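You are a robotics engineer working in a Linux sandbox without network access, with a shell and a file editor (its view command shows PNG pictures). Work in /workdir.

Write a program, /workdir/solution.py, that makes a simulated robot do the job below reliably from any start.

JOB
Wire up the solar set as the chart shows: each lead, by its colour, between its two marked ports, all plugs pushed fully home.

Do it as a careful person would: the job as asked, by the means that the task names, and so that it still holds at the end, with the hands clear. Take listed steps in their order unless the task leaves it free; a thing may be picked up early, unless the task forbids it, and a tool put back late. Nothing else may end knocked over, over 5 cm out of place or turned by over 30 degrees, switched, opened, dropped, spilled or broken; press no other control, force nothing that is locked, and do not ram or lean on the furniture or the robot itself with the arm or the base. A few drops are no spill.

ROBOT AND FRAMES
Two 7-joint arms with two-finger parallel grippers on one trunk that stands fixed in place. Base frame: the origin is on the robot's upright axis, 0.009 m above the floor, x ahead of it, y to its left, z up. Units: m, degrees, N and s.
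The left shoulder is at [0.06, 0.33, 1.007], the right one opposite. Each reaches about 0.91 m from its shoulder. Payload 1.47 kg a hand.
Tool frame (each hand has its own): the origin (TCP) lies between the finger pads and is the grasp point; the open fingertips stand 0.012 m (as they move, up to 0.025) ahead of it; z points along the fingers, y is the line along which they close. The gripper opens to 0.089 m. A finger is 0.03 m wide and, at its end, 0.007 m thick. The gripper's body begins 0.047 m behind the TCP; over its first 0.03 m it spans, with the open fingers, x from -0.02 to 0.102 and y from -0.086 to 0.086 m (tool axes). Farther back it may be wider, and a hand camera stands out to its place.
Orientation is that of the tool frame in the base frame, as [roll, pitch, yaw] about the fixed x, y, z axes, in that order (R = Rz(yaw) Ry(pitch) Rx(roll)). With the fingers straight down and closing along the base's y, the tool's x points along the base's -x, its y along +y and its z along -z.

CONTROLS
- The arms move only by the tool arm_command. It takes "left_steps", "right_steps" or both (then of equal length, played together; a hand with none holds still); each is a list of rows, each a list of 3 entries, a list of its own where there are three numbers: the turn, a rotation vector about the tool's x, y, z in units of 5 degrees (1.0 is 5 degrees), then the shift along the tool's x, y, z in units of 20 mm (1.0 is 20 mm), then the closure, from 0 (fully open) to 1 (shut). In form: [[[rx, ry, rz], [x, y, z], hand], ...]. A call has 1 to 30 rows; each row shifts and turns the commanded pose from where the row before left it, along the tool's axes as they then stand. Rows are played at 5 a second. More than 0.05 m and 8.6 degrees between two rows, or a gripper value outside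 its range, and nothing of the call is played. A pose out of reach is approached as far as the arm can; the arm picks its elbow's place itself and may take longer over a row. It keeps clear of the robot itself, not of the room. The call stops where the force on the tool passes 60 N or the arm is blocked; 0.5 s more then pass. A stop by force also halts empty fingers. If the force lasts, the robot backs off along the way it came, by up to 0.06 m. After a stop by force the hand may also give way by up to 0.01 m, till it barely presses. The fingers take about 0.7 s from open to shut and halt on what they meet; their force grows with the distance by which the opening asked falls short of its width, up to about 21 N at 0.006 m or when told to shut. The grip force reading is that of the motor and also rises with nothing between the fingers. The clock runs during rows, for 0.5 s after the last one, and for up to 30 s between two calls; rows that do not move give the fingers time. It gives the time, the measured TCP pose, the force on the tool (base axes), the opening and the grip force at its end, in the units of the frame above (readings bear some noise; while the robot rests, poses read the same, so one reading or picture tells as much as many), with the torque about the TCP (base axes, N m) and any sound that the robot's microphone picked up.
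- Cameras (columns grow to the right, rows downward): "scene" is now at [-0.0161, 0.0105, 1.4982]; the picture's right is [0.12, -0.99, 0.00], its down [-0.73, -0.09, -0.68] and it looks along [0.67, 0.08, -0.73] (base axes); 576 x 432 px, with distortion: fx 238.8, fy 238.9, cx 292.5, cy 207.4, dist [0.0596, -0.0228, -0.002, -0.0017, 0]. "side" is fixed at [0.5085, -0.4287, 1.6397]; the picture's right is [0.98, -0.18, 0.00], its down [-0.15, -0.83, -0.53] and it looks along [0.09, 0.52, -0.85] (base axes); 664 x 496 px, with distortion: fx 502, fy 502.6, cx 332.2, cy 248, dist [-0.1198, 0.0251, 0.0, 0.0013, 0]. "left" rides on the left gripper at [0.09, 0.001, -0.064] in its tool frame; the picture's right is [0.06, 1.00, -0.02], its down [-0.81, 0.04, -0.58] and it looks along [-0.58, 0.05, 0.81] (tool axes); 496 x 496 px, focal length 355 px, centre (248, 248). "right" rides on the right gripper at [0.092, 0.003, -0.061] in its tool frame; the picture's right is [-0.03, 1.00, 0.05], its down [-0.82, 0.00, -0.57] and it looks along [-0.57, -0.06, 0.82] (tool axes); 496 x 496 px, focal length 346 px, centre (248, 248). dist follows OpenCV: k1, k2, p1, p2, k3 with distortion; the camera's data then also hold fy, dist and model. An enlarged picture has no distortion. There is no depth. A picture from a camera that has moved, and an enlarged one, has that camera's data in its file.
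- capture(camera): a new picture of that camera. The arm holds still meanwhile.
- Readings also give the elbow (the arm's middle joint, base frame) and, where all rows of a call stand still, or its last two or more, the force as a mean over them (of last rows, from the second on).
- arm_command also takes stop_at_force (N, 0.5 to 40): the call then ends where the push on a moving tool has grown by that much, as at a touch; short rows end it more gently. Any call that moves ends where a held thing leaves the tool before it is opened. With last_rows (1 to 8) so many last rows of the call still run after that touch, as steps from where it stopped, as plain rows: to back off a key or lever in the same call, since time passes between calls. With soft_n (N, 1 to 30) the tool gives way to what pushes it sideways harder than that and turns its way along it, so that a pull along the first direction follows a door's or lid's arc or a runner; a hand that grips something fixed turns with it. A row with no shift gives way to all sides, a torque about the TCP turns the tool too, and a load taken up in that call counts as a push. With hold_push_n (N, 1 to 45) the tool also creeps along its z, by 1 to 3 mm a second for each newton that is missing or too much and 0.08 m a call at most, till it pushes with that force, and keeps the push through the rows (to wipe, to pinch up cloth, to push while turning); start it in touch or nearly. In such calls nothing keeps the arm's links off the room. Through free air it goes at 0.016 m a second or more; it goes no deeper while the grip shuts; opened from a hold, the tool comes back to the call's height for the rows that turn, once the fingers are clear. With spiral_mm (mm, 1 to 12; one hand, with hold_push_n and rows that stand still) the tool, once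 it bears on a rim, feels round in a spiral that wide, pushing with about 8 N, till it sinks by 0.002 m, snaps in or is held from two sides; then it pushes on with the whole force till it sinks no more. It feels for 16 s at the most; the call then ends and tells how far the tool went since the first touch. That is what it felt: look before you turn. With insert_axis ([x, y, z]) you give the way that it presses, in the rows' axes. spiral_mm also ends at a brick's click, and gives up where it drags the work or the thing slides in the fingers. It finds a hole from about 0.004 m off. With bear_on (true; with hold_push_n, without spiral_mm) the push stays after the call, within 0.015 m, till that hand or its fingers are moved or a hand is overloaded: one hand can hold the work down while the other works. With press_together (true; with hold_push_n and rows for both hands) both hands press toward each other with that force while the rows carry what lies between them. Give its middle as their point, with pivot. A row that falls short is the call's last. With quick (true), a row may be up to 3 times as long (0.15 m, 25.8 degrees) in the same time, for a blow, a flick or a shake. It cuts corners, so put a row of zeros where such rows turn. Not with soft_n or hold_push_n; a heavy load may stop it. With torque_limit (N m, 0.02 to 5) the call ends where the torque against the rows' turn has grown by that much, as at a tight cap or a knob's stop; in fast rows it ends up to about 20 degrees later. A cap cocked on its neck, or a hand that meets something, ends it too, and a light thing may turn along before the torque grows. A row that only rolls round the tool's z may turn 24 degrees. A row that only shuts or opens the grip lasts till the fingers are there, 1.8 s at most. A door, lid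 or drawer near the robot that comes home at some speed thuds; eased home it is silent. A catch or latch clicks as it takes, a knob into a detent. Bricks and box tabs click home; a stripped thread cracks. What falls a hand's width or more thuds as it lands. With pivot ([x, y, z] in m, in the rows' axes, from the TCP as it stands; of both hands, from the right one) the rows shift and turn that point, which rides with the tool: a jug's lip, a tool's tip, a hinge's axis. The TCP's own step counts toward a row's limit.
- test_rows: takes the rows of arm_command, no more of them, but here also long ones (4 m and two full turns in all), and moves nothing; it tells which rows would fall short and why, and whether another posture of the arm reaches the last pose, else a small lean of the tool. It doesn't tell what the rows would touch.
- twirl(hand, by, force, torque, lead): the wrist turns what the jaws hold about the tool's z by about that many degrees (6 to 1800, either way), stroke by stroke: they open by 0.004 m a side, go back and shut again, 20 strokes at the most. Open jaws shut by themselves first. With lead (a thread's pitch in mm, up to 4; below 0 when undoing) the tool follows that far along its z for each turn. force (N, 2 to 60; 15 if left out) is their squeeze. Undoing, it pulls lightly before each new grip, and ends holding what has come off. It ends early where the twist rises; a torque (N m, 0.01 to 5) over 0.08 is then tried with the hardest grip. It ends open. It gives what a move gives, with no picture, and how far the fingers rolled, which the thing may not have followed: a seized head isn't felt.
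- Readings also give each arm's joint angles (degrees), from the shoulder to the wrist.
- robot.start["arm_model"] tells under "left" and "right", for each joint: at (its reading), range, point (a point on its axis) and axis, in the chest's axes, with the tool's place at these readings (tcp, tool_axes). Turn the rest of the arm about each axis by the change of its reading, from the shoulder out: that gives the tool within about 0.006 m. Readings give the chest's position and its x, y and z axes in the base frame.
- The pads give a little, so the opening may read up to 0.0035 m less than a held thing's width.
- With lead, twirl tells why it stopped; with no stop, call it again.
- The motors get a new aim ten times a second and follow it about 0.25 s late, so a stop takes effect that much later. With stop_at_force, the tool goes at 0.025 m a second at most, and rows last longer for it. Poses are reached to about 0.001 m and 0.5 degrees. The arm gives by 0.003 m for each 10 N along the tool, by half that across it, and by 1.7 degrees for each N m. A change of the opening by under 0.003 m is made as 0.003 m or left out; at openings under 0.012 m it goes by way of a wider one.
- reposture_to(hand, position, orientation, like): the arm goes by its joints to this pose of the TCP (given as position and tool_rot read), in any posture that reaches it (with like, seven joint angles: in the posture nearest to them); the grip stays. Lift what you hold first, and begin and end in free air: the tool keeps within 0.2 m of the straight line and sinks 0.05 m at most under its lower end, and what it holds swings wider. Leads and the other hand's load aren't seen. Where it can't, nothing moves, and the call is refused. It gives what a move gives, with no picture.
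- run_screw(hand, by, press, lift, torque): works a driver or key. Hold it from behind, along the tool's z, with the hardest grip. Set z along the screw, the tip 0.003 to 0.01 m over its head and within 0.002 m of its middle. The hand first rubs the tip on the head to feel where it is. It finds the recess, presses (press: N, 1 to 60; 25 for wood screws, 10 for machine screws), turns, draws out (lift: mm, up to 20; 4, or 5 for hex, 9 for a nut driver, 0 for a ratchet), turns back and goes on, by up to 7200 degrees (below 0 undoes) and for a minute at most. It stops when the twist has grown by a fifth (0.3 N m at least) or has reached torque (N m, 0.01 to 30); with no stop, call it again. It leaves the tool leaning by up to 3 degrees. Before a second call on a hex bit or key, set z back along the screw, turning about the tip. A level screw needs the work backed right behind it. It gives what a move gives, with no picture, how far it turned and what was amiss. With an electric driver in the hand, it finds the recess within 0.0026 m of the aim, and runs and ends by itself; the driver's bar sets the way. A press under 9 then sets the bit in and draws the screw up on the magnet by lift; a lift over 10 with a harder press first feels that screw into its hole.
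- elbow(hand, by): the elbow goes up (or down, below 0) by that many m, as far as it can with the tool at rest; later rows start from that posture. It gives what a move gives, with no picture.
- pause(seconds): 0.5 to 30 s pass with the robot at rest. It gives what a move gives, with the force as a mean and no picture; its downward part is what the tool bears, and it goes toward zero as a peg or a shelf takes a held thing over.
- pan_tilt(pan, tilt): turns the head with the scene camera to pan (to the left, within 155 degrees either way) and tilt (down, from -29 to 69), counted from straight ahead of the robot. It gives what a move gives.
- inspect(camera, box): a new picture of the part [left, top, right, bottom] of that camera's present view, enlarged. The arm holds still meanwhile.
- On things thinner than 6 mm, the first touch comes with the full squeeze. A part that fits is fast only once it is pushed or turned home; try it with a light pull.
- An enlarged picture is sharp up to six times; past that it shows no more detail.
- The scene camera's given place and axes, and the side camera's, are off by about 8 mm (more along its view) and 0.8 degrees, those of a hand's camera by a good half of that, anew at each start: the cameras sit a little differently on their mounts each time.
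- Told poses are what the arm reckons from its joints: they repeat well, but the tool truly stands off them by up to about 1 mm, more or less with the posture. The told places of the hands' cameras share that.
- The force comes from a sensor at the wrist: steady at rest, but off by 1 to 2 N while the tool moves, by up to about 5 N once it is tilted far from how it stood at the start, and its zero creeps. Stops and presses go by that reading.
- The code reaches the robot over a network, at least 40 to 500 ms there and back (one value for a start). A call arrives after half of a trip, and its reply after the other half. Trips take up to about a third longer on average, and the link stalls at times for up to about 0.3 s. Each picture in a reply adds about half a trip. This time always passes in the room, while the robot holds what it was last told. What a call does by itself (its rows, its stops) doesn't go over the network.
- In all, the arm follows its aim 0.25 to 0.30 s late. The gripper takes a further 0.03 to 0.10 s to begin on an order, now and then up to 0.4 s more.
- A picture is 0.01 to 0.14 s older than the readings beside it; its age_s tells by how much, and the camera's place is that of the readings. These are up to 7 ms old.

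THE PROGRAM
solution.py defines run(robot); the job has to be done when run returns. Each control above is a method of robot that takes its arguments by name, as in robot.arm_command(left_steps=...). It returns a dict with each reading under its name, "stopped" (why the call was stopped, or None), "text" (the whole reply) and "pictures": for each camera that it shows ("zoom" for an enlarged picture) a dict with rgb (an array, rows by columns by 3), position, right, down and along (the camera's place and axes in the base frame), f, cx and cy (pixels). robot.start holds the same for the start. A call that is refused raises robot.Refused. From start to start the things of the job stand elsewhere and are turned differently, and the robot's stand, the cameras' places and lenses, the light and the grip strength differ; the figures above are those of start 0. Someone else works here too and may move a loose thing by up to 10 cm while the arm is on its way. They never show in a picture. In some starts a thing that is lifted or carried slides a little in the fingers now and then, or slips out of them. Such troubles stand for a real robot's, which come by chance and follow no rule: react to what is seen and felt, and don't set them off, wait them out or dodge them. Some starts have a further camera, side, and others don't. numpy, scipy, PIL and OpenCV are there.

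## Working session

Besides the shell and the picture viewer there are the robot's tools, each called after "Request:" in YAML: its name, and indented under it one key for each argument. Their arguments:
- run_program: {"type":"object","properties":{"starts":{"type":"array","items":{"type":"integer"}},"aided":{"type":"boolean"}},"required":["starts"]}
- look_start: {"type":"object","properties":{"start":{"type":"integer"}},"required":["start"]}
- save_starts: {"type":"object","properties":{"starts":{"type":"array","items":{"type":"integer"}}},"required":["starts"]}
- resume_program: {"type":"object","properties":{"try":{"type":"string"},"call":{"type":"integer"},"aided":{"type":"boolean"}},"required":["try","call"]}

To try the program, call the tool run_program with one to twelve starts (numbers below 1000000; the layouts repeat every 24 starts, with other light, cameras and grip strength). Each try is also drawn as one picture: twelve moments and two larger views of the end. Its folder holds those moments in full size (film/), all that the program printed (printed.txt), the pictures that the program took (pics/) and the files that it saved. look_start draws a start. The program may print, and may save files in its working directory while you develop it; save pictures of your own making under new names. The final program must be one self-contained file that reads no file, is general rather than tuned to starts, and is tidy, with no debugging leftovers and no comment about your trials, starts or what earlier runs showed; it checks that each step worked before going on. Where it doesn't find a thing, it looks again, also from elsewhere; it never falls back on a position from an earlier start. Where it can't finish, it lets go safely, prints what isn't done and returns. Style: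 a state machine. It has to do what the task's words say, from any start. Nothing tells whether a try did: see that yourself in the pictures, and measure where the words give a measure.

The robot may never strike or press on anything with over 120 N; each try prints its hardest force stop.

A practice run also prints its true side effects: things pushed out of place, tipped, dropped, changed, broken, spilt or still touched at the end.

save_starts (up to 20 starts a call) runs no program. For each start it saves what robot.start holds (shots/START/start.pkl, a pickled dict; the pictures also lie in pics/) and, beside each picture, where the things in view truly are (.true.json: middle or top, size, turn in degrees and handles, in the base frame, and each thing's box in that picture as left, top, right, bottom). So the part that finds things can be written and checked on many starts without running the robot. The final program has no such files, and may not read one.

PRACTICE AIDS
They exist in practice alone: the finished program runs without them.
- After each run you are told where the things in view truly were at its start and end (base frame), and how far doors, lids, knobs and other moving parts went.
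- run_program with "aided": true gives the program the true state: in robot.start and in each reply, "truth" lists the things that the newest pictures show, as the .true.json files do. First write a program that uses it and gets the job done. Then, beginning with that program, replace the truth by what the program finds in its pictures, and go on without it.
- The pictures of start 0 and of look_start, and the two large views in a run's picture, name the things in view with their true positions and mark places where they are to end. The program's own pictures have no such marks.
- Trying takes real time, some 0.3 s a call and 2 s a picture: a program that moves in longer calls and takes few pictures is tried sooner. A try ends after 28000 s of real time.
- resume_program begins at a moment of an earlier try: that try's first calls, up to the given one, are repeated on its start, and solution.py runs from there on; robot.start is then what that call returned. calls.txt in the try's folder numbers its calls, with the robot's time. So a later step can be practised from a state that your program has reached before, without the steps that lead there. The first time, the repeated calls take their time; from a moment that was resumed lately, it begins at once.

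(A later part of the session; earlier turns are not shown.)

View /workdir/runs/052_start102/film.png

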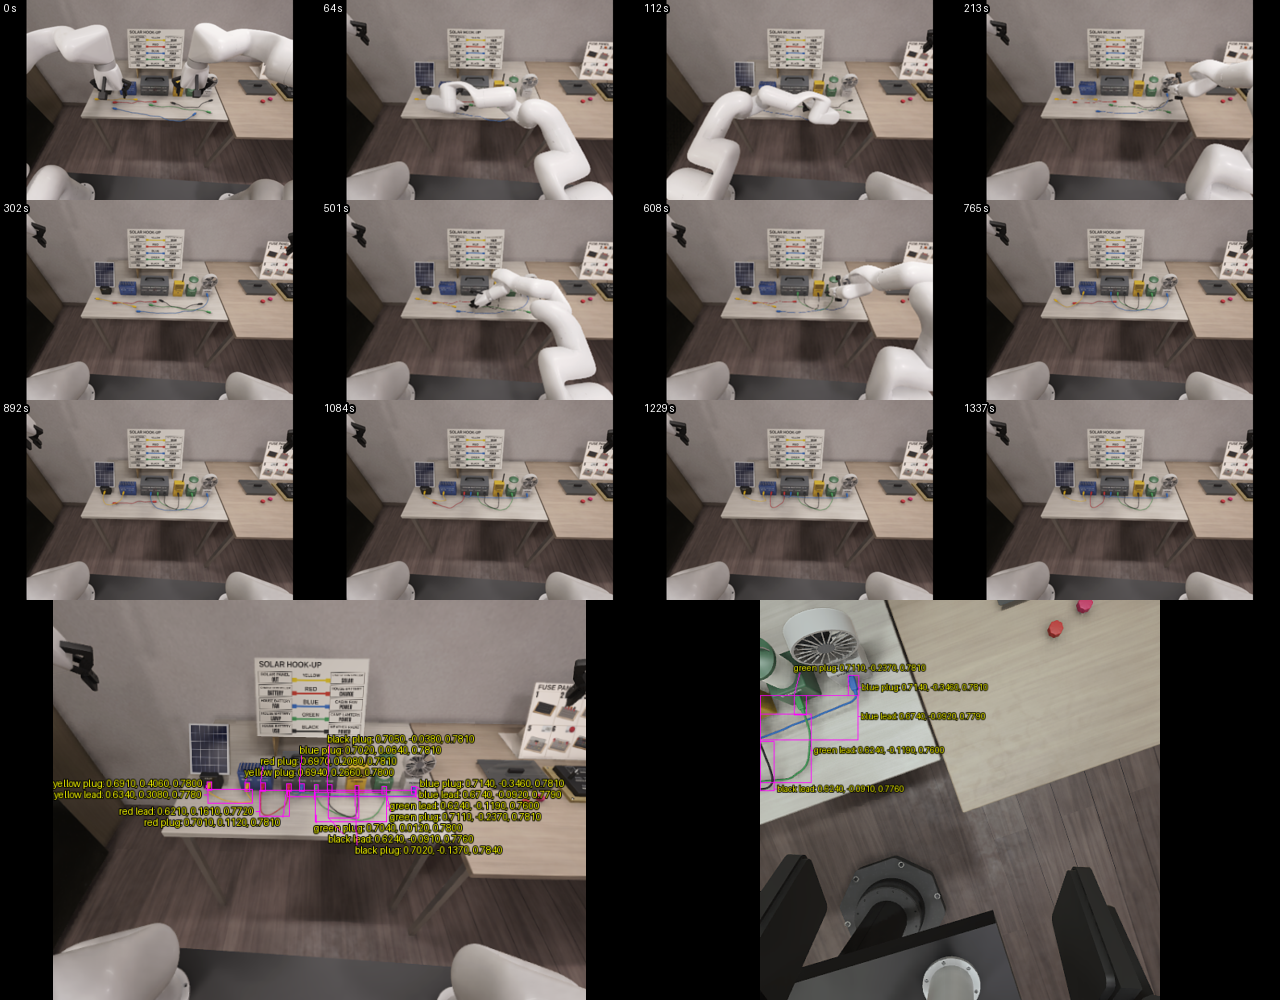

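```bash
cd /workdir && sed -n 1,520p solution.py
```

```text
"""Wires up the solar set: finds the ports, reads the chart, then plugs in each lead and sees that it is home.

The state machine is the class Wiring at the end; what comes before it sees, plans and moves for it.
"""
import contextlib
import functools
import itertools
import re
from dataclasses import dataclass, field

import cv2
import numpy as np
from PIL import Image, ImageDraw, ImageFont
from scipy import ndimage
from scipy.optimize import least_squares, linear_sum_assignment
from scipy.signal import fftconvolve
from scipy.sparse import csgraph
from scipy.spatial.transform import Rotation

UP = np.array([0.0, 0.0, 1.0])
MM = 0.001


class Setback(Exception):
    """A step did not work; the state machine recovers and tries another way."""


# ---------------------------------------------------------------- geometry

def unit(v):
    return np.asarray(v, float) / np.linalg.norm(v)


def ahead(heading):
    """The level unit vector of a heading in degrees."""
    a = np.radians(heading)
    return np.array([np.cos(a), np.sin(a), 0.0])


def leftward(heading):
    return ahead(heading + 90)


def heading_of(v):
    return float(np.degrees(np.arctan2(v[1], v[0])))


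def wrap(angle):
    return (angle + 180) % 360 - 180


def at_height(point, z):
    return np.array([point[0], point[1], z])


def level_distance(a, b):
    return float(np.hypot(a[0] - b[0], a[1] - b[1]))


def tool_axes(heading, tilt, roll=0.0):
    """Tool axes with the fingers leaning from straight down toward the heading, camera on top."""
    lean = Rotation.from_euler('ZXY', [heading, roll, -tilt], degrees=True).as_matrix()
    return lean @ np.diag([1.0, -1.0, -1.0])


def turn_between(a, b):
    """The rotation vector in degrees, in the axes a, that turns the axes a into the axes b."""
    return Rotation.from_matrix(a.T @ b).as_rotvec(degrees=True)


def floats(values):
    return [float(v) for v in values]


def meeting_point(rays):
    """The point nearest to all rays, each given as (origin, unit direction)."""
    across = [np.eye(3) - np.outer(d, d) for _, d in rays]
    return np.linalg.solve(sum(across), sum(m @ o for m, (o, _) in zip(across, rays)))


class View:
    """A picture with its camera. `fix` is a shift and turn of the camera in its own axes."""

    def __init__(self, picture, fix=None):
        self.rgb = np.asarray(picture['rgb'])
        self.told_origin = np.asarray(picture['position'], float)
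        told = np.array([picture['right'], picture['down'], picture['along']], float).T
        self.told_axes = Rotation.from_matrix(told).as_matrix()
        self.focal = np.array([picture['f'], picture.get('fy', picture['f'])], float)
        self.centre = np.array([picture['cx'], picture['cy']], float) - 0.5
        self.dist = np.asarray(picture['dist'], float) if picture.get('dist') is not None else None
        self.size = np.array(self.rgb.shape[1::-1])
        self.correct(np.zeros(6) if fix is None else fix)

    def correct(self, fix):
        self.origin = self.told_origin + self.told_axes @ fix[:3]
        self.axes = self.told_axes @ Rotation.from_rotvec(fix[3:]).as_matrix()
        return self

    def project(self, points):
        c = (np.asarray(points, float) - self.origin) @ self.axes
        depth = np.maximum(c[..., 2], 1e-4)
        x, y = c[..., 0] / depth, c[..., 1] / depth
        if self.dist is not None:
            k1, k2, p1, p2, k3 = self.dist
            r = np.minimum(x * x + y * y, 3.0)
            gain = 1 + k1 * r + k2 * r ** 2 + k3 * r ** 3
            x, y = (x * gain + 2 * p1 * x * y + p2 * (r + 2 * x * x),
                    y * gain + 2 * p2 * x * y + p1 * (r + 2 * y * y))
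        return np.stack([x, y], -1) * self.focal + self.centre

    def ray(self, pixel):
        xy = (np.asarray(pixel, float) - self.centre) / self.focal
        if self.dist is not None:
            xy = cv2.undistortPoints(xy.reshape(1, 1, 2), np.eye(3), self.dist).ravel()
        return self.origin, unit(self.axes @ np.append(xy, 1.0))

    def on_plane(self, pixel, point, normal=UP):
        origin, direction = self.ray(pixel)
        return origin + direction * ((point - origin) @ normal) / (direction @ normal)

    def sample(self, points):
        """The colours at a grid of points, and which of them lie inside the picture."""
        pixels = self.project(points).astype(np.float32)
        row, col = pixels.shape[0] // 2, pixels.shape[1] // 2
        stride = min(np.linalg.norm(pixels[row, col] - pixels[row, col - 1]),
                     np.linalg.norm(pixels[row, col] - pixels[row - 1, col]))
        source = self.rgb.astype(np.float32)
        if 1.3 < stride < 20:
            source = cv2.GaussianBlur(source, (0, 0), 0.4 * float(stride))
        colours = cv2.remap(source, pixels, None, cv2.INTER_LINEAR, borderMode=cv2.BORDER_REPLICATE)
        return colours, np.all((pixels >= 0) & (pixels <= self.size - 1), -1)


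class Sheet:
    """A flat grid of points in the room, onto which pictures are redrawn true to scale."""

    def __init__(self, middle, right, down, width, height, step):
        self.right, self.down, self.step = right, down, step
        self.shape = (int(height / step) | 1, int(width / step) | 1)
        self.corner = middle - (right * (self.shape[1] // 2) + down * (self.shape[0] // 2)) * step
        rows, cols = np.indices(self.shape)
        self.points = self.point(cols[..., None], rows[..., None])

    def point(self, col, row):
        return self.corner + (self.right * col + self.down * row) * self.step

    def cell(self, points):
        """Column and row of points."""
        offset = (np.asarray(points) - self.corner) / self.step
        return np.stack([offset @ self.right, offset @ self.down], -1)

    def read(self, layer, points):
        """The values of a layer drawn on this sheet at some points."""
        cells = self.cell(np.atleast_2d(points))
        return ndimage.map_coordinates(layer, [cells[..., 1], cells[..., 0]], np.float32, order=1)

    def stroke(self, points, width):
        """A layer with a line of that width through the points."""
        return cv2.polylines(np.zeros(self.shape, np.float32), [np.int32(np.round(self.cell(points)))], False, 1.0,
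                             int(round(width / self.step)))

    def draw(self, views):
        """A mosaic of the views, and where any of them shows the sheet."""
        total = np.zeros(self.shape + (3,), np.float32)
        weights = np.zeros(self.shape, np.float32)
        for view in views:
            colours, inside = view.sample(self.points)
            pixels = view.project(self.points)
            border = np.minimum(pixels, view.size - 1 - pixels).min(-1)
            weight = (inside * (np.clip(border, 0, 30) + 0.1)).astype(np.float32)
            total += colours * weight[..., None]
            weights += weight
        seen = weights > 0
        image = total / np.maximum(weights, 1e-6)[..., None]
        if seen.any():
            image[~seen] = np.median(image[seen], 0)
        return image, seen


def disc(radius):
    size = 2 * int(round(radius)) + 1
    return cv2.getStructuringElement(cv2.MORPH_ELLIPSE, (size, size))


def opened(mask, radius):
    return cv2.morphologyEx(mask.astype(np.uint8), cv2.MORPH_OPEN, disc(radius)) > 0


def closed(mask, radius):
    return cv2.morphologyEx(mask.astype(np.uint8), cv2.MORPH_CLOSE, disc(radius)) > 0


def grown(mask, radius):
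    return cv2.dilate(mask.astype(np.uint8), disc(radius)) > 0


def peaks(score, spacing, floor, count):
    """The highest local maxima of a score map as (value, column, row)."""
    rows, cols = np.nonzero((score == ndimage.maximum_filter(score, spacing)) & (score > floor))
    return sorted(zip(score[rows, cols], cols, rows), reverse=True)[:count]


def hue_and_saturation(rgb, white):
    hsv = cv2.cvtColor(((rgb + 2.0) / (white + 2.0)).astype(np.float32), cv2.COLOR_RGB2HSV)
    return hsv[..., 0], hsv[..., 1]


# ---------------------------------------------------------------- the robot

FULL_OPENING = 0.089
SIDEWAYS_GIVE = 0.3 * MM                # of the arm, for each newton
HEEL = np.array([-0.015, 0.0, 0.025])   # lower corner of the nearly shut pads, in tool axes
TOE = np.array([0.015, 0.0, 0.025])     # their corner on the camera's side


@functools.lru_cache(64)
def hand_outline(opening):
    """Points on the outside of the fingers, gripper, camera and wrist, in tool axes."""
    pad, knuckle = opening / 2, 0.054 + 0.36 * opening
    fingers = [(-0.015, 0.015, pad + 0.007, 0.025), (-0.015, 0.015, pad + 0.015, 0.014),
               (-0.015, 0.015, pad + 0.017, -0.01), (-0.016, 0.016, pad + 0.034, -0.036),
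               (-0.02, 0.02, knuckle, -0.047), (-0.02, 0.02, knuckle, -0.065), (-0.03, 0.03, 0.054, -0.085)]
    sections = fingers + [np.mean(pair, 0) for pair in zip(fingers, fingers[1:])]
    sections += [(0.07, 0.102, 0.025, -0.065), (-0.055, 0.115, 0.028, -0.085), (-0.06, 0.09, 0.028, -0.12)]
    sections += [(-0.04, 0.04, 0.045, z) for z in (-0.12, -0.16, -0.2, -0.25, -0.3)]
    return np.array([(x, y, z) for low, high, half, z in sections
                     for x in np.linspace(low, high, 4 if z > -0.06 else 2)
                     for y in np.linspace(-half, half, 7 if z > -0.06 else 3)])


class Camera:
    def __init__(self, robot, name):
        self.robot, self.name = robot, name
        self.fix = np.zeros(6)
        self.whole = View(robot.start['pictures'][name])

    def capture(self):
        self.whole = View(self.robot.capture(camera=self.name)['pictures'][self.name], self.fix)
        return self.whole

    def present(self):
        """The camera as it stands now, for aiming."""
        return self.whole.correct(self.fix)

    def enlarge(self, points):
        """An enlarged view that holds the given points as far as the camera sees them."""
        whole = self.present()
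        pixels = np.clip(whole.project(points), 0, whole.size)
        share = np.clip(np.max(np.ptp(pixels, axis=0) / whole.size), 1 / 6, 0.98)
        span = np.ceil(whole.size * share)
        corner = np.clip(np.round((pixels.min(0) + pixels.max(0) - span) / 2), 0, whole.size - span)
        reply = self.robot.inspect(camera=self.name, box=[int(v) for v in (*corner, *(corner + span))])
        return View(reply['pictures']['zoom'], self.fix)

    def enlarge_about(self, point, radius):
        right = self.present().axes[:, 0] * radius
        return self.enlarge([point - right, point + right])


class HandCamera(Camera):
    def __init__(self, robot, arm):
        super().__init__(robot, arm.name)
        self.arm = arm
        self.mount_origin = arm.axes.T @ (self.whole.told_origin - arm.position)
        self.mount_axes = arm.axes.T @ self.whole.told_axes

    def present(self):
        self.whole.told_origin = self.arm.position + self.arm.axes @ self.mount_origin
        self.whole.told_axes = self.arm.axes @ self.mount_axes
        return self.whole.correct(self.fix)

    def enlarge(self, points):
        if not self.arm.steady:
            self.arm.rest()
        return super().enlarge(points)

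    def stand_for(self, point, axes, distance, right=0.0, down=0.0):
        """The TCP's place from which the point shows that many degrees right of and below the middle."""
        sight = unit([np.tan(np.radians(right)), np.tan(np.radians(down)), 1.0])
        return point - axes @ (self.mount_origin + self.mount_axes @ sight * distance)


class Kinematics:
    def __init__(self, start, name):
        model = start['arm_model'][name]
        chest, chest_axes = np.array(start['chest position']), np.array(start['chest axes'])
        self.readings = np.radians(model['at'])
        self.low, self.high = np.radians(model['range']).T
        self.points = np.array(model['point']) @ chest_axes + chest
        self.hinges = np.array([unit(axis) for axis in np.array(model['axis']) @ chest_axes])
        self.crosses = [np.cross(np.eye(3), hinge) for hinge in self.hinges]
        self.tcp = np.array(model['tcp']) @ chest_axes + chest
        self.axes = chest_axes.T @ np.array(model['tool_axes']).T
        self.shoulder = self.points[0]
        elbow, wrist = self.points[3], self.points[5]
        self.length = np.linalg.norm(elbow - self.shoulder) + np.linalg.norm(wrist - elbow)
        to_wrist = self.axes.T @ (wrist - self.tcp)
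        self.hand_length, self.wrist_offset = -to_wrist[2], np.hypot(*to_wrist[:2])

    def forward(self, angles):
        """TCP, tool axes, and each joint's point and axis, for angles in radians."""
        turn, shift, points, hinges = np.eye(3), np.zeros(3), [], []
        for point, hinge, cross, angle in zip(self.points, self.hinges, self.crosses, angles - self.readings):
            points.append(turn @ point + shift)
            hinges.append(turn @ hinge)
            step = np.eye(3) + np.sin(angle) * cross + (1 - np.cos(angle)) * cross @ cross
            shift = shift + turn @ (point - step @ point)
            turn = turn @ step
        return turn @ self.tcp + shift, turn @ self.axes, np.array(points), np.array(hinges)

    def levers(self, angles, point):
        """How far each joint, turning by one radian, would carry a point that rides with the tool."""
        _, _, points, hinges = self.forward(angles)
        return np.cross(hinges, point - points)

    def elbow_up_angles(self, position, axes):
        """Joint angles in degrees that reach a pose with the elbow up, or None."""
        swing = np.radians(heading_of(position - axes[:, 2] * self.hand_length - self.shoulder))
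        angles = np.array([swing * np.sign(self.hinges[0][2]), 0.0, 0.0, 1.7, 0.0, 1.0, 0.0])
        for _ in range(80):
            tcp, tool, points, hinges = self.forward(angles)
            error = np.append(position - tcp, 0.3 * Rotation.from_matrix(axes @ tool.T).as_rotvec())
            if np.linalg.norm(error) < 5e-4:
                return np.degrees(angles)
            jacobian = np.vstack([np.cross(hinges, tcp - points).T, 0.3 * hinges.T])
            step = jacobian.T @ np.linalg.solve(jacobian @ jacobian.T + 1e-4 * np.eye(6), error)
            angles = np.clip(angles + step * min(1, 0.3 / np.abs(step).max()), self.low + 0.05, self.high - 0.05)
        return None

    def spare_reach(self, position, axes):
        """How much farther the arm could stretch at this pose; below zero it is out of reach."""
        to_wrist = position - axes[:, 2] * self.hand_length - self.shoulder
        along = to_wrist @ axes[:, 2]
        across = np.sqrt(max(to_wrist @ to_wrist - along ** 2, 0.0))
        return self.length - np.hypot(along, across - self.wrist_offset)

    def comfort(self, position, axes):
        """How far a pose is from being out of reach or too close to the robot; below zero it won't do."""
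        wrist = position - axes[:, 2] * self.hand_length
        return min(self.spare_reach(position, axes), np.linalg.norm(wrist - self.shoulder) - 0.17,
                   level_distance(wrist, self.shoulder) - 0.15, level_distance(wrist, np.zeros(3)) - 0.24)


class Arm:
    """One arm: keeps the commanded pose and turns wanted poses into rows."""

    def __init__(self, robot, name):
        self.robot, self.name = robot, name
        self.side = 1 if name == 'left' else -1
        self.kinematics = Kinematics(robot.start, name)
        self.joint_errors = np.zeros(7)     # by which the joints stand off their readings
        self.heard = []
        self.take(robot.start)
        self.aim, self.aim_axes = self.position, self.axes
        self.closure = float(np.clip(1 - self.width / FULL_OPENING, 0, 1))
        self.camera = HandCamera(robot, self)
        self.parked = False

    def take(self, reply):
        self.position = np.array(reply[self.name + '_position'], float)
        self.axes = Rotation.from_euler('xyz', reply[self.name + '_tool_rot'], degrees=True).as_matrix()
        self.force = np.array(reply[self.name + '_force'], float)
        self.width = reply[self.name + '_width']
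        self.angles = np.radians(reply[self.name + '_joint angles'])
        self.stopped = reply.get('stopped') or ('the arm leant' if 'leant on' in reply['text'] else None)
        self.fell_short = 'out of reach' in reply['text']
        self.steady = False
        self.heard += [line for line in reply['text'].splitlines() if line.startswith('heard')]

    def heard_snap(self):
        """Whether a plug has snapped home, and none has popped out since."""
        sounds = re.findall('snap|click|pop', ' '.join(self.heard))
        return bool(sounds) and sounds[-1] != 'pop'

    def as_told(self, point):
        """Where a point of the room lies by this arm's own reckoning, in its present posture."""
        return point - self.joint_errors @ self.kinematics.levers(self.angles, point)

    def wrist_at(self, position, axes):
        """About where the wrist's joint comes to be at a pose, if the arm keeps its posture."""
        joints = self.kinematics.forward(self.angles)[2]
        aside = np.cross(self.axes[:, 2], np.cross(joints[5] - joints[6], self.axes[:, 2]))
        aside = unit(np.cross(axes[:, 2], np.cross(aside, axes[:, 2])))
        return position - axes[:, 2] * self.kinematics.hand_length + aside * self.kinematics.wrist_offset

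    def rows(self, poses, stride, twist):
        """Rows along straight lines through the poses, and the pose at the end of each row."""
        rows, ends = [], []
        position, axes = self.aim, self.aim_axes
        for goal, goal_axes in poses:
            turn = turn_between(axes, goal_axes)
            count = int(np.ceil(max(np.linalg.norm(goal - position) / stride, np.linalg.norm(turn) / twist, 0.1)))
            shift = (goal - position) / count
            for _ in range(count):
                rows.append([floats(turn / count / 5), floats(axes.T @ shift / 0.02), self.closure])
                position = position + shift
                axes = axes @ Rotation.from_rotvec(turn / count, degrees=True).as_matrix()
                ends.append((position, axes))
        return rows, ends

    def can_follow(self, poses):
        rows = next(rows for scale in itertools.count(1)
                    for rows in self.rows(poses, 0.04 * scale, 8 * scale)[:1] if len(rows) <= 30)
        try:
            reply = self.robot.test_rows(**{self.name + '_steps': rows})
        except self.robot.Refused:
            return False
        return 'fall short' not in reply['text']

    def follow(self, poses, stride=0.04, twist=8.0, **options):
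        """Moves through the poses; tells whether it got to the end without a stop."""
        self.parked = False
        rows, ends = self.rows(poses, stride, twist)
        for first in range(0, len(rows), 30):
            way = [(self.aim, self.aim_axes)] + ends[first:first + 30]
            self.take(self.robot.arm_command(**{self.name + '_steps': rows[first:first + 30]}, **options))
            if 'the measured one' in (self.stopped or '') or (
                    self.fell_short and np.linalg.norm(way[-1][0] - self.position) > 3 * MM):
                self.aim, self.aim_axes = self.position, self.axes
                return False
            if self.stopped:
                self.aim, self.aim_axes = self.nearest_on(way)
                return False
            self.aim, self.aim_axes = way[-1]
        return True

    def nearest_on(self, way):
        """Where a stop has left the commanded pose: on the way, as far along as the tool got."""
        best = (4 * MM, self.position, self.axes)
        for (start, start_axes), (end, end_axes) in zip(way, way[1:]):
            turn = turn_between(start_axes, end_axes)
            line = np.append(end - start, turn * MM)
            here = np.append(self.position - start, turn_between(start_axes, self.axes) * MM)
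            share = np.clip(here @ line / max(line @ line, 1e-12), 0, 1)
            miss = np.linalg.norm(here - share * line)
            if miss < best[0]:
                best = (miss, start + share * (end - start),
                        start_axes @ Rotation.from_rotvec(turn * share, degrees=True).as_matrix())
        return best[1:]

    def move(self, position, axes=None, **options):
        return self.follow([(position, self.aim_axes if axes is None else axes)], **options)

    def settle(self, position, tolerance=0.4 * MM):
        """Trims away what the last move has left between the tool and a position close by."""
        for _ in range(3):
            error = position - self.position
            if not tolerance < np.linalg.norm(error) < 0.01:
                break
            self.move(self.aim + error)

    def push(self, direction, enough):
        """Presses in a direction, step by step, until well past a snap or `enough(force, gain)`, and eases off again.

        The arm also gives way sideways under the push; each step makes up for that, so that the force stays straight
        and a plug can find its socket. Gives the place that the tool got to."""
        unloaded, slack, axes = self.force, self.aim - self.position, self.axes
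        start = last = self.position
        sideways, step = np.eye(3) - np.outer(direction, direction), 2 * MM
        self.heard.clear()
        going, steps_past_snap = self.move(self.aim + direction * 4.5 * MM, stride=1.5 * MM), 0
        for _ in range(22):
            load, give, snapped = unloaded - self.force, self.aim - self.position - slack, self.heard_snap()
            force = load @ direction
            if not going or enough(force, (self.position - last) @ direction):
                break
            last = self.position
            relief = -SIDEWAYS_GIVE * sideways @ load
            forecast = (sideways @ give + relief) * step / max(give @ direction, 2.5 * MM)
            drift = sideways @ (self.position - start)
            going = self.move(self.aim + direction * step + (relief + 0.8 * forecast) * (force > 2) - 0.4 * drift,
                              self.aim_axes @ self.axes.T @ axes, stride=1.6 * MM)
            steps_past_snap += snapped
            if steps_past_snap == 2:
                break
        reached = self.position
        self.move(reached + direction * 0.5 * MM, axes, stride=3 * MM)
        return reached

    def set_opening(self, width):
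        self.closure = float(np.clip(1 - width / FULL_OPENING, 0, 1))
        self.move(self.aim)

    def rest(self):
        self.take(self.robot.pause(seconds=0.5))
        self.steady = True

    def reposture(self, position, axes):
        angles = self.kinematics.elbow_up_angles(position, axes)
        if angles is None:
            return False
        try:
            self.take(self.robot.reposture_to(
                hand=self.name, position=floats(position), like=floats(angles),
                orientation=floats(Rotation.from_matrix(axes).as_euler('xyz', degrees=True))))
        except self.robot.Refused:
            return False
        self.parked = False
        self.aim, self.aim_axes = (self.position, self.axes) if self.stopped else (position, axes)
        return not self.stopped


# ---------------------------------------------------------------- finding the devices

WORK_HEIGHT = 0.78      # first guess for aiming the cameras; every real height is measured


def colour_blobs(view, hues):
    """Middles, at working height, of the solid patches of a range of hues."""
    smooth = cv2.GaussianBlur(view.rgb.astype(np.float32), (0, 0), 1.0)
    bright = smooth[smooth.sum(-1) > np.percentile(smooth.sum(-1), 70)]
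    hue, saturation = hue_and_saturation(smooth, np.median(bright, 0))
    mask = opened((hue > hues[0]) & (hue < hues[1]) & (saturation > hues[2]) & (smooth.max(-1) > 25), 2)
    _, _, stats, middles = cv2.connectedComponentsWithStats(mask.astype(np.uint8))
    blobs = []
    for stat, middle in zip(stats[1:], middles[1:]):
        if view.ray(middle)[1][2] < -0.3:
            point = view.on_plane(middle, UP * (WORK_HEIGHT + 0.015))
            area = stat[cv2.CC_STAT_AREA] * ((point - view.origin) @ view.axes[:, 2] / view.focal[0]) ** 2
```

```bash
cd /workdir && sed -n 521,1020p solution.py
```

```text
            if 0.0008 < area < 0.03:
                blobs.append((point, area))
    return blobs


def guess_rows(view):
    """Likely (middle, heading) of the row of devices, from the controller, radio and lantern."""
    blues, yellows, greens = (colour_blobs(view, hues) for hues in
                              ((185, 265, 0.45), (20, 72, 0.5), (100, 185, 0.3)))
    guesses = []
    for partners, others, gap, other_gap in ((yellows, greens, 0.375, 0.475), (greens, yellows, 0.475, 0.375)):
        for (blue, blue_area), (partner, area) in itertools.product(blues, partners):
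            heading = heading_of(blue - partner) - 90
            middle = blue - leftward(heading) * 0.21 - ahead(heading) * 0.02
            third = blue - leftward(heading) * other_gap
            misfit = (abs(level_distance(blue, partner) - gap) / 0.03
                      + min([level_distance(other, third) / 0.03 for other, _ in others] + [3])
                      + abs(np.log(blue_area / 0.012)) + abs(np.log(area / 0.006)))
            if misfit < 8 and abs(wrap(heading - heading_of(middle))) < 50:
                guesses.append((misfit, at_height(middle, WORK_HEIGHT), heading))
    return [guess[1:] for guess in sorted(guesses, key=lambda guess: guess[0])][:2]


# Half width and half height of each kind of opening.
OPENINGS = {'round': (3.0 * MM, 3.0 * MM), 'usb_a': (6.4 * MM, 2.6 * MM), 'usb_c': (4.6 * MM, 1.6 * MM)}
# Device, marking and kind of every port of the set.
PORTS = [('SOLAR PANEL', 'OUT', 'round'), ('CHARGE CONTROLLER', 'SOLAR', 'round'),
         ('CHARGE CONTROLLER', 'BATTERY', 'round'), ('HOUSE BATTERY', 'CHARGE', 'round'),
         ('HOUSE BATTERY', 'FAN', 'round'), ('HOUSE BATTERY', 'LAMP', 'round'),
         ('HOUSE BATTERY', 'USB', 'usb_a'), ('WEATHER RADIO', 'POWER', 'usb_c'),
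         ('CAMP LANTERN', 'POWER', 'round'), ('CABIN FAN', 'POWER', 'round')]
COLOURS = ('yellow', 'red', 'blue', 'green', 'black')
# The likely errors of a hand's camera (shift and turn) and of the arm's seven joints.
ARM_DOUBT = np.array([4 * MM, 4 * MM, 7 * MM] + [0.008] * 3 + [0.002] * 7)
VAGUE = 0.015       # a port that may be farther than this from where it is sought is also told by its marking


@dataclass(eq=False)
class Port:
    device: str
    label: str
    kind: str
    point: np.ndarray
    colour: str = ''
    filled: bool = False                            # a plug is in it
    snapped: bool = False                           # it has been heard to snap
    home: bool = False                              # and has been seen to be fully in
    attempts: int = 0
    missed_by: list = field(default_factory=list)   # the arm, for each time that a plug did not find it
    springy: bool = False                           # its plug has sprung out of fingers that eased their grip
    plug_length: float = 0.0                        # of the body of the plug that is in it
    plugged_by: Arm = None
    sighting: tuple = ()                            # view and pixel in which the head saw it
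    as_seen_by: dict = field(default_factory=dict)  # its place as each arm has measured it

    def __str__(self):
        return f'{self.device} {self.label}'

    def place_for(self, arm):
        """Where an arm that has measured the port has to aim for it."""
        return arm.as_told(self.as_seen_by[arm])


def word_pattern(ink):
    """A word's ink, cropped to its bounds and brought to one size, as a unit vector."""
    rows, cols = np.nonzero(ink > 0.45 * ink.max())
    if len(rows) < 12:
        return np.zeros(96 * 16)
    crop = ink[rows.min():rows.max() + 1, cols.min():cols.max() + 1].astype(np.float32)
    pattern = cv2.GaussianBlur(cv2.resize(crop, (96, 16), interpolation=cv2.INTER_AREA), (0, 0), 1.6, sigmaY=1.0)
    pattern -= pattern.mean()
    return pattern.ravel() / (np.linalg.norm(pattern) + 1e-9)


def likeness(ink, word):
    """How well some ink, from 0 to 1, reads as a word."""
    page = Image.new('L', (700, 70))
    ImageDraw.Draw(page).text((8, 8), word, 255, ImageFont.load_default(44), stroke_width=1)
    return float(word_pattern(ink) @ word_pattern(np.asarray(page)))


def opening_outline(kind, margin, count=16):
    """Points (right, down) on the outline of an opening, widened by a margin."""
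    angles = np.arange(count) * 2 * np.pi / count
    outline = np.stack([np.cos(angles), np.sin(angles)], 1)
    if kind != 'round':
        outline /= np.abs(outline).max(1, keepdims=True)
    return outline * (np.array(OPENINGS[kind]) + margin)


def opening_score(image, step, kind):
    """High where a dark opening of this kind has a lighter rim and a plain face around it."""
    light = cv2.GaussianBlur(np.log(image.mean(-1) + 12), (0, 0), 0.25 * MM / step)

    def on_outline(layer, margin):
        return np.array([cv2.warpAffine(layer, np.float32([[1, 0, -x], [0, 1, -y]]), layer.shape[::-1],
                                        borderMode=cv2.BORDER_REPLICATE)
                         for x, y in opening_outline(kind, margin) / step])

    inside = np.maximum(np.sort(on_outline(light, -1.1 * MM), 0)[-4], light)
    rim = np.maximum(np.maximum(on_outline(light, 0.1 * MM), on_outline(light, 0.45 * MM)), on_outline(light, 0.8 * MM))
    face = on_outline(light, 3.0 * MM)
    return np.sort(rim, 0)[2] - inside - 2 * face.std(0)


def find_openings(views, middle, heading, height):
    """Likely openings in the upright plane of the faces, as (score, point, kind)."""
    sheet = Sheet(middle, -leftward(heading), -UP, 1.0, height, 0.6 * MM)
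    image, seen = sheet.draw(views)
    scores = np.array([opening_score(image, sheet.step, kind) * seen for kind in OPENINGS])
    return [(value, sheet.point(col, row), list(OPENINGS)[scores[:, row, col].argmax()])
            for value, col, row in peaks(scores.max(0), 25, 0.03, 30)]


def line_of_openings(openings, eye, height):
    """Middle and heading of the level line at this height that holds most of the openings."""
    points = np.array([eye + (p - eye) * (height - eye[2]) / (p[2] - eye[2]) for _, p, _ in openings])
    best = np.zeros(len(points), bool)
    for a, b in itertools.combinations(points, 2):
        if level_distance(a, b) > 0.2:
            near = np.abs((points - a) @ np.cross(unit(b - a), UP)) < 4 * MM
            best = near if near.sum() > best.sum() else best
    if best.sum() < 6:
        raise Setback('no row of ports in view')
    return fit_row(points[best])


def fit_row(points):
    """Middle of a row of ports, and the heading in which plugs go into them."""
    points = np.array(points)
    middle = points.mean(0)
    along = np.append(np.linalg.svd((points - middle)[:, :2])[2][0], 0.0)
    inward = np.cross(along, UP)
    spread = (points - middle) @ along
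    return middle + along * (spread.min() + spread.max()) / 2, heading_of(inward * np.sign(inward @ middle))


def face_likeness(colour, device):
    """How well the colour of a face, against that of the whole row, suits a device."""
    red, green, blue = np.log(colour)
    if device == 'CAMP LANTERN':
        return float(np.clip((green - red) / 0.4, 0, 1))
    if device == 'WEATHER RADIO':
        return float(red - blue > 0.5)
    if device == 'CHARGE CONTROLLER':
        return float(blue - red > 0.5)
    neutral = np.ptp([red, green, blue]) < 0.5
    return float(neutral and (green > 0.05) == (device == 'CABIN FAN'))


def marking_over(views, point, heading):
    """The ink of the marking over an opening, and the colour of the face there."""
    marking = Sheet(point + UP * 19.5 * MM, -leftward(heading), -UP, 46 * MM, 15 * MM, 0.4 * MM).draw(views)[0]
    light = marking.mean(-1)
    ink = max((cv2.morphologyEx(light, way, disc(5)) for way in (cv2.MORPH_TOPHAT, cv2.MORPH_BLACKHAT)),
              key=lambda layer: np.sum(layer * np.abs(light - np.median(light))))
    return ink, np.median(marking, (0, 1))


def name_ports(views, middle, heading):
    """All ports of the set, told apart by their markings, their shape and their device's colour."""
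    middle, heading = line_of_openings(find_openings(views, middle, heading, 0.24), views[0].origin, middle[2])
    openings = find_openings(views, middle, heading, 0.03)
    if len(openings) < len(PORTS):
        raise Setback('not all ports are in view')
    right = -leftward(heading)
    usual = np.median(Sheet(middle - UP * 0.08, right, -UP, 0.7, 0.06, 4 * MM).draw(views)[0], (0, 1))
    fits = np.zeros((len(openings), len(PORTS)))
    for i, (value, point, kind) in enumerate(openings):
        ink, face = marking_over(views, point, heading)
        for j, (device, label, wanted) in enumerate(PORTS):
            fits[i, j] = (likeness(ink, label) + 0.3 * (kind == wanted) + min(value, 0.15)
                          + 0.3 * face_likeness((face + 5) / (usual + 5), device))
    ports = []
    for j, i in zip(*linear_sum_assignment(fits.T, maximize=True)):
        if fits[i, j] < 0.85:
            raise Setback(f'the port {PORTS[j][1]} was not made out')
        point = openings[i][1]
        view = min(views, key=lambda v: np.abs(v.project(point) / v.size - 0.5).max())
        ports.append(Port(*PORTS[j], point, sighting=(view, view.project(point))))
    return ports


def port_candidates(view, port, guess, heading, doubt):
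    """What may be the port, as (score, point), in the upright plane through a guess."""
    right = -leftward(heading)
    sheet = Sheet(guess, right, -UP, 2 * doubt + 24 * MM, 3 * doubt + 16 * MM, 0.3 * MM)
    image, seen = sheet.draw([view])
    light = cv2.GaussianBlur(np.log(image.mean(-1) + 12), (0, 0), 1.5)
    detail = np.abs(light - cv2.GaussianBlur(light, (0, 0), 4))
    around = np.vstack([opening_outline(port.kind, margin * MM, 32) for margin in range(3, 9)]) @ [right, -UP]
    found = []
    for value, col, row in peaks(opening_score(image, sheet.step, port.kind) * seen, 41, 0.08, 6):
        point = sheet.point(col, row)
        clutter = sheet.read(detail, point + around).mean()   # tells a letter O from an opening
        if clutter < 0.015 + 0.02 * value:
            marked = likeness(marking_over([view], point, heading)[0], port.label) - 0.5 if doubt > VAGUE else 0
            found.append((min(value, 0.5) + 2 * marked - 5 * clutter, point))
    return found


def sight_port(view, port, guess, heading, doubt):
    """The pixel of the port's middle in a close view, sought within `doubt` of a guess, or None."""
    right, sight = -leftward(heading), unit(guess - view.origin)
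    found = [candidate for farther in ((0, -doubt, doubt) if doubt > VAGUE else (0,))
             for candidate in port_candidates(view, port, guess + sight * farther, heading, doubt)]
    value, point = max(found, key=lambda item: item[0], default=(0, None))
    if value < 0.05:
        return None
    close = Sheet(point, right, -UP, *(2 * np.array(OPENINGS[port.kind]) + 6 * MM), 0.08 * MM)
    image, seen = close.draw([view])
    if not seen.all():
        return None
    slopes = np.gradient(cv2.GaussianBlur(image.mean(-1), (0, 0), 2))
    symmetry = -sum(fftconvolve(slope, slope) for slope in slopes)
    row, col = np.unravel_index(symmetry.argmax(), symmetry.shape)
    return view.project(close.point(col / 2, row / 2))


def sight_miss(view, pixel, point, fix):
    """By how many metres a camera with this fix sees the point beside the pixel."""
    view.correct(fix)
    return (view.project(point) - pixel) / view.focal * np.linalg.norm(point - view.origin)


def adjust_arm(kinematics, sightings):
    """The errors of an arm and its camera, and the ports' places, that best explain all (port, view, pixel, angles)."""
    ports = list(dict.fromkeys(port for port, *_ in sightings))
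    guesses, count = np.array([port.point for port in ports]), len(ARM_DOUBT)
    levers = [kinematics.levers(angles, port.point) for port, *_, angles in sightings]

    def places(values):
        return dict(zip(ports, guesses + values[count:].reshape(-1, 3)))

    def misses(values):
        place = places(values)
        return np.array([sight_miss(view, pixel, place[port] - values[6:count] @ lever, values[:6])
                         for (port, view, pixel, _), lever in zip(sightings, levers)])

    def misfit(values):
        return np.concatenate([misses(values).ravel() / (0.2 * MM), values[:count] / ARM_DOUBT, values[count:] / 0.05])

    rough = least_squares(misfit, np.zeros(count + guesses.size), x_scale=MM, max_nfev=8).x
    fit = least_squares(misfit, rough, x_scale=MM, loss='soft_l1', f_scale=2, max_nfev=20).x
    return fit[:count], places(fit), np.linalg.norm(misses(fit), axis=1)


# ---------------------------------------------------------------- reading the chart

def chart_boxes(view):
    """Corners (clockwise from top left) of the chart's framed boxes, in rows of two."""
    light = cv2.resize(view.rgb.mean(-1).astype(np.float32), None, fx=2, fy=2, interpolation=cv2.INTER_CUBIC)
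    light = cv2.GaussianBlur(light, (0, 0), 1.0)
    paper = cv2.blur(cv2.morphologyEx(light, cv2.MORPH_CLOSE, disc(7)), (9, 9))
    for share in (0.85, 0.9, 0.8, 0.93):
        boxes = []
        count, labels, stats, _ = cv2.connectedComponentsWithStats(np.uint8(light > share * paper), connectivity=4)
        for label in range(1, count):
            if 0.003 < stats[label, cv2.CC_STAT_AREA] / light.size < 0.05:
                points = np.argwhere(labels == label)[:, ::-1].astype(np.float32)
                hull = cv2.convexHull(points)
                corners = points[[np.argmax(points @ way) for way in ((-1, -1), (1, -1), (1, 1), (-1, 1))]]
                width, height = np.linalg.norm(corners[[1, 3]] - corners[0], axis=1)
                if cv2.contourArea(corners) > 0.88 * cv2.contourArea(hull) and 2 * height < width < 5 * height:
                    boxes.append(corners / 2 - 0.25)
        if len(boxes) == 2 * len(COLOURS):
            boxes.sort(key=lambda box: box[:, 0].mean())
            return list(zip(*(sorted(column, key=lambda box: box[:, 1].mean())
                              for column in (boxes[:len(COLOURS)], boxes[len(COLOURS):]))))
    raise Setback('the chart was not made out')


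def chart_ink(view, corners):
    """The ink inside four corners of the chart, redrawn upright."""
    warp = cv2.getPerspectiveTransform(np.float32(corners), np.float32([[0, 0], [239, 0], [239, 79], [0, 79]]))
    light = cv2.warpPerspective(view.rgb.max(-1).astype(np.float32), warp, (240, 80), flags=cv2.INTER_CUBIC)
    return np.clip(1 - light / np.percentile(light, 75), 0, 1)


def read_chart(view, ports):
    """Gives each port the colour of the lead that the chart shows for it."""
    port_fits, colour_fits = [], []
    for left, right in chart_boxes(view):
        for box in (left, right):
            ink = chart_ink(view, box)[4:-2, 3:-3]
            split = 24 + int(np.argmin(ink[24:40].sum(1)))
            port_fits.append([likeness(ink[:split], port.device) + likeness(ink[split:], port.label) for port in ports])
        lift = (left[1] - left[2]) * 0.1
        ink = chart_ink(view, np.array([left[1], right[0], right[3], left[2]]) + lift)[:, 36:-36]
        split = 38 + int(np.argmin(ink[38:56].sum(1)))
        colour_fits.append([likeness(ink[:split], colour.upper()) for colour in COLOURS])
    port_fits, colour_fits = np.array(port_fits), np.array(colour_fits)
    boxes, named = linear_sum_assignment(port_fits, maximize=True)
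    rows, colours = linear_sum_assignment(colour_fits, maximize=True)
    if port_fits[boxes, named].min() < 0.6 or colour_fits[rows, colours].min() < 0.4:
        raise Setback('the chart was not legible')
    for box, index in zip(boxes, named):
        ports[index].colour = COLOURS[colours[box // 2]]


# ---------------------------------------------------------------- finding the leads

HUES = {'red': (-45, 24), 'yellow': (24, 85), 'green': (85, 182), 'blue': (182, 275)}
BODY_LENGTH = 26 * MM
CORD_WIDTH = 4 * MM
CORD_STEP = 5 * MM      # between the points of a traced cord
# Usual width and height of the body, and length of the metal tip, of each kind of plug.
PLUG_SIZES = {'round': (12.5 * MM, 11.5 * MM, 8.7 * MM), 'usb_a': (16.3 * MM, 9.0 * MM, 8.5 * MM),
              'usb_c': (13.2 * MM, 9.0 * MM, 6.5 * MM)}


def plug_kind(colour, width):
    if colour != 'black':
        return 'round'
    return 'usb_a' if width > 14.7 * MM else 'usb_c'


@dataclass(eq=False)
class Plug:
    colour: str
    middle: np.ndarray      # of its body
    heading: float          # in which its tip points
    score: float = 0.0
    width: float = 0.0
    length: float = BODY_LENGTH

    def point(self, along, left=0.0):
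        return (self.middle + np.multiply.outer(along, ahead(self.heading))
                + np.multiply.outer(left, leftward(self.heading)))


def lead_layers(image, ground, step, black_expected):
    """For each colour of lead, how surely (0 to 1) each pixel shows it against the ground.

    What is dark beside another lead counts as its shadow, unless the black lead is expected there."""
    hue, saturation = hue_and_saturation(image, ground)
    brightness = ((image + 2) / (ground + 2)).max(-1)
    within = {colour: (hue - low) % 360 < high - low for colour, (low, high) in HUES.items()}
    chroma = saturation * brightness - np.where(within['blue'], 0.22, 0.1)      # shadows and gloss are bluish
    vivid = np.clip((saturation - 0.2) / 0.2, 0, 1) * np.clip(chroma / 0.08, 0, 1)
    layers = {colour: vivid * within[colour] for colour in HUES}
    plain = (vivid < 0.5) & ~grown(opened(vivid > 0.8, MM / step), 3.5 * MM / step)     # clear of the other leads
    grey = image.mean(-1) + 2
    sharp = grey < 0.62 * cv2.dilate(np.minimum(grey, ground.mean(-1) * 1.2), disc(MM / step + 2))
    dark = (brightness < 0.4 + 0.12 * step / MM) | closed(sharp, 1.5 * MM / step) & (brightness < 0.54)
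    core = opened(dark & plain | (brightness < 0.42) & (vivid < 0.3) & black_expected, MM / step)
    rim = ndimage.binary_propagation(core, mask=core | sharp & (brightness < 0.62) & plain)
    glossy = opened(closed(rim, 9 * MM / step) & (grey < 0.82 * ground.mean(-1)) & (vivid < 0.5), 4.5 * MM / step)
    matt = np.clip((0.68 - brightness) / 0.16, 0, 1) * (1 - vivid) * (grown(core, 4 * MM / step) | rim)
    glints = ndimage.binary_fill_holes(matt > 0.5) & closed(matt > 0.5, 3 * MM / step) & (matt < 0.5)
    black = np.maximum(matt, glossy | glints)
    parts, count = ndimage.label(grown(black > 0.5, 6 * MM / step))
    areas = ndimage.sum(black, parts, range(count + 1)) * (step / MM) ** 2
    layers['black'] = black * (areas > (100 if black_expected else 220))[parts]
    cover = np.max(list(layers.values()), 0)        # a plug goes on under a cord that lies on it
    return {colour: np.maximum(layer, cover * closed(layer > 0.5, 3 * MM / step)).astype(np.float32)
            for colour, layer in layers.items()}


def other_colours(colour):
    return [other for other in COLOURS if other != colour]


def grid(alongs, lefts):
    return np.stack(np.meshgrid(alongs, lefts), -1).reshape(-1, 2) * MM


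def falling_edge(profile, places):
    """Where a profile falls most steeply."""
    fall = -np.gradient(profile)
    near = (np.abs(places - places[fall.argmax()]) < 1.0 * MM) & (fall >= 0.5 * fall.max())
    return float(np.average(places[near], weights=fall[near])) if fall.max() > 0 else float(places.mean())


def held_shoulder(view, colour, width, guess, heading):
    """The middle of the body's front of a plug between the fingers, and by how many degrees it sits askew."""
    sheet = Sheet(guess + UP * 2 * MM, ahead(heading), leftward(heading), 30 * MM, 32 * MM, 0.15 * MM)
    light = np.log(cv2.GaussianBlur(sheet.draw([view])[0], (0, 0), 2) + 5)
    if colour == 'black':
        ink = -light.mean(-1)
    else:
        ink = light @ np.cos(np.radians(np.mean(HUES[colour]) - np.array([0, 120, 240])))
    fall = -np.array(np.gradient(ink)[::-1])
    fall /= np.sqrt(np.hypot(*fall) + 1e-3)
    corner, flat = 2.2 * MM, width / 2 - 2.2 * MM
    outline = [(0, left) for left in np.linspace(-flat, flat, 9)]
    outline += [(side * angle, side * flat) for side in (1, -1) for angle in (20, 40, 60, 80)]
    fits = []
    for skew in range(-24, 25, 2):
        score = 0
        for angle, left in outline:
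            outward = ahead(skew + angle)[:2]
            offset = (leftward(skew) * left - ahead(skew) * corner)[:2] + outward * corner
            score = score + np.roll(np.tensordot(outward, fall, 1), -np.int32(np.round(offset / sheet.step)), (1, 0))
        fits.append((*peaks(score, 9, -np.inf, 1)[0], skew))
    _, col, row, skew = max(fits)
    return at_height(sheet.point(col, row), guess[2]), skew


class TopView:
    """The table redrawn from above at the height of the plugs' middles, with the leads marked."""

    def __init__(self, sheet, views, bare, sought):
        self.sheet, self.eye = sheet, views[0].origin
        image, seen = sheet.draw(views)
        self.image = cv2.GaussianBlur(image, (0, 0), 0.7)
        self.visible = seen & bare
        layers = lead_layers(self.image, self.ground(), sheet.step, sought == 'black')
        self.layers = {colour: layer * self.visible for colour, layer in layers.items()}
        self.hanging = np.zeros(sheet.shape, np.float32)     # where a cord is known to be off the table

    def ground(self):
        """The colour that each pixel would have without the leads."""
        usual = np.median(self.image[self.visible] if self.visible.any() else self.image[0], 0)
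        skip = max(int(3 * MM / self.sheet.step), 1)
        coarse = np.where(self.visible[..., None], self.image, usual)[::skip, ::skip]
        coarse = cv2.copyMakeBorder(np.uint8(coarse), 12, 12, 12, 12, cv2.BORDER_REFLECT)
        return cv2.resize(cv2.medianBlur(coarse, 23)[12:-12, 12:-12].astype(np.float32), self.sheet.shape[::-1])

    def smear(self, point, direction, height):
        """How much wider a thing of this height looks in that direction, seen at a slant."""
        sight = point - self.eye
        return 0.7 * height * np.abs(direction @ sight / sight[2])

    def plugs(self, colour):
        """The loose plugs of one colour, the surest first."""
        layer, step = self.layers[colour], self.sheet.step
        solid = cv2.GaussianBlur(layer, (0, 0), 4.5 * MM / step)
        found = [self.plug_at(colour, self.sheet.point(col, row))
                 for _, col, row in peaks(solid, int(12 * MM / step), 0.55, 12)]
        plugs = []
        for plug in sorted(found, key=lambda plug: -plug.score):
            if plug.score > 0.62 and all(level_distance(plug.middle, other.middle) > 0.012 for other in plugs):
                plugs.append(self.sharpened(plug))
        return plugs

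    def plug_at(self, colour, point):
        """The best fit near a point of a plug's outline: a body, bare around, with a boot behind."""
        plug = Plug(colour, point, 0.0)
        spare = 1.5 if colour == 'black' else 0
        for turns, shifts in ((np.arange(0, 360, 15), grid(range(-8, 9, 2), (-2, 0, 2))),
                              (np.arange(-12, 13, 3), grid((-1, 0, 1), (-1, 0, 1)))):
            middle, heading, plug.score = plug.middle, plug.heading, -9
            for angle in heading + turns:
                frame = np.array([ahead(angle), leftward(angle)])
                long, wide = self.smear(point, frame, 10) / 2
                parts = [(1.0, grid(np.linspace(-10 - long, 10 + long, 6), (-4 - wide, 0, 4 + wide))),
                         (-0.5, grid(range(-10, 11, 4), (-9 - wide - spare, 9 + wide + spare))),
                         (-0.4, grid((16.5 + long, 19 + long, 24 + long), (-4, 0, 4))),
                         (-0.2, grid((-17 - long, -21 - long), (-6.5 - wide, 6.5 + wide))),
                         (0.35, grid((-16 - long, -19 - long, -22, -25, -28), (0,)))]
                middles = middle + shifts @ frame
                scores = sum(weight * self.sheet.read(self.layers[colour], middles[:, None] + spots @ frame).mean(1)
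                             for weight, spots in parts) - 0.35
                if scores.max() > plug.score:
                    plug.middle, plug.heading, plug.score = middles[scores.argmax()], wrap(angle), float(scores.max())
        return plug

    def ink(self, colour):
        return -np.log(self.image.mean(-1) + 5) if colour == 'black' else self.layers[colour]

    def body_end(self, plug, way, least, most):
        """How far ahead of (way 1) or behind (way -1) the plug's middle its body ends."""
        along, ink = np.arange(least, most, 0.2 * MM), self.ink(plug.colour)
        return falling_edge(sum(self.sheet.read(ink, plug.point(way * along, left * MM))
                                for left in (-4.8, -4, 4, 4.8)), along)

    def area(self, colours, point, heading, alongs, lefts):
        """How many square mm of a patch about a point, given in mm along and left of a heading, show these leads."""
        patch = point + grid(alongs, lefts) @ [ahead(heading), leftward(heading)]
        shown = np.max([self.sheet.read(self.layers[colour], patch) for colour in colours], 0) > 0.6
        return float(shown.sum() * alongs.step * lefts.step)

    def sharpened(self, plug):
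        """The plug with its pose and size taken from the four edges of its body."""
        ink = self.ink(plug.colour)
        across = np.arange(4, 13.5, 0.2) * MM
        stations = np.arange(-9, 10, 3) * MM
        sides = np.array([[side * falling_edge(self.sheet.read(ink, plug.point(station, side * across)), across)
                           for side in (1, -1)] for station in stations])
        centres = sides.mean(1)
        slope = np.median([(centres[j] - centres[i]) / (stations[j] - stations[i])
                           for i, j in itertools.combinations(range(len(stations)), 2) if j > i + 1])
        plug.middle = plug.point(0.0, np.median(centres - slope * stations))
        plug.heading += float(np.clip(np.degrees(slope), -10, 10))
        plug.width = np.median(sides[:, 0] - sides[:, 1]) - self.smear(plug.middle, leftward(plug.heading), 9 * MM)
        rear = self.body_end(plug, -1, 9 * MM, (21 if plug.colour == 'black' else 17.5) * MM)
        front = self.body_end(plug, 1, 22.5 * MM - rear, 31 * MM - rear)
        plug.middle = plug.point((front - rear) / 2)
        plug.length = float(np.clip(front + rear - self.smear(plug.middle, ahead(plug.heading), 9 * MM), 0.024, 0.030))
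        return plug

    def cord(self, colour, *ends):
        """Points along one lead from end to end; the first end, or both, may be given."""
        parts, count = ndimage.label(opened(self.layers[colour] > 0.5, MM / self.sheet.step))
        in_the_open = opened(self.visible, 0.02 / self.sheet.step)      # not just a shadow between two devices
        areas = ndimage.sum(in_the_open, parts, range(count + 1)) * self.sheet.step ** 2
        points = self.sheet.points[(parts > 0) & (areas[parts] > 50 * MM ** 2)]
        if len(points) < 50:
            return np.zeros((0, 3))
```

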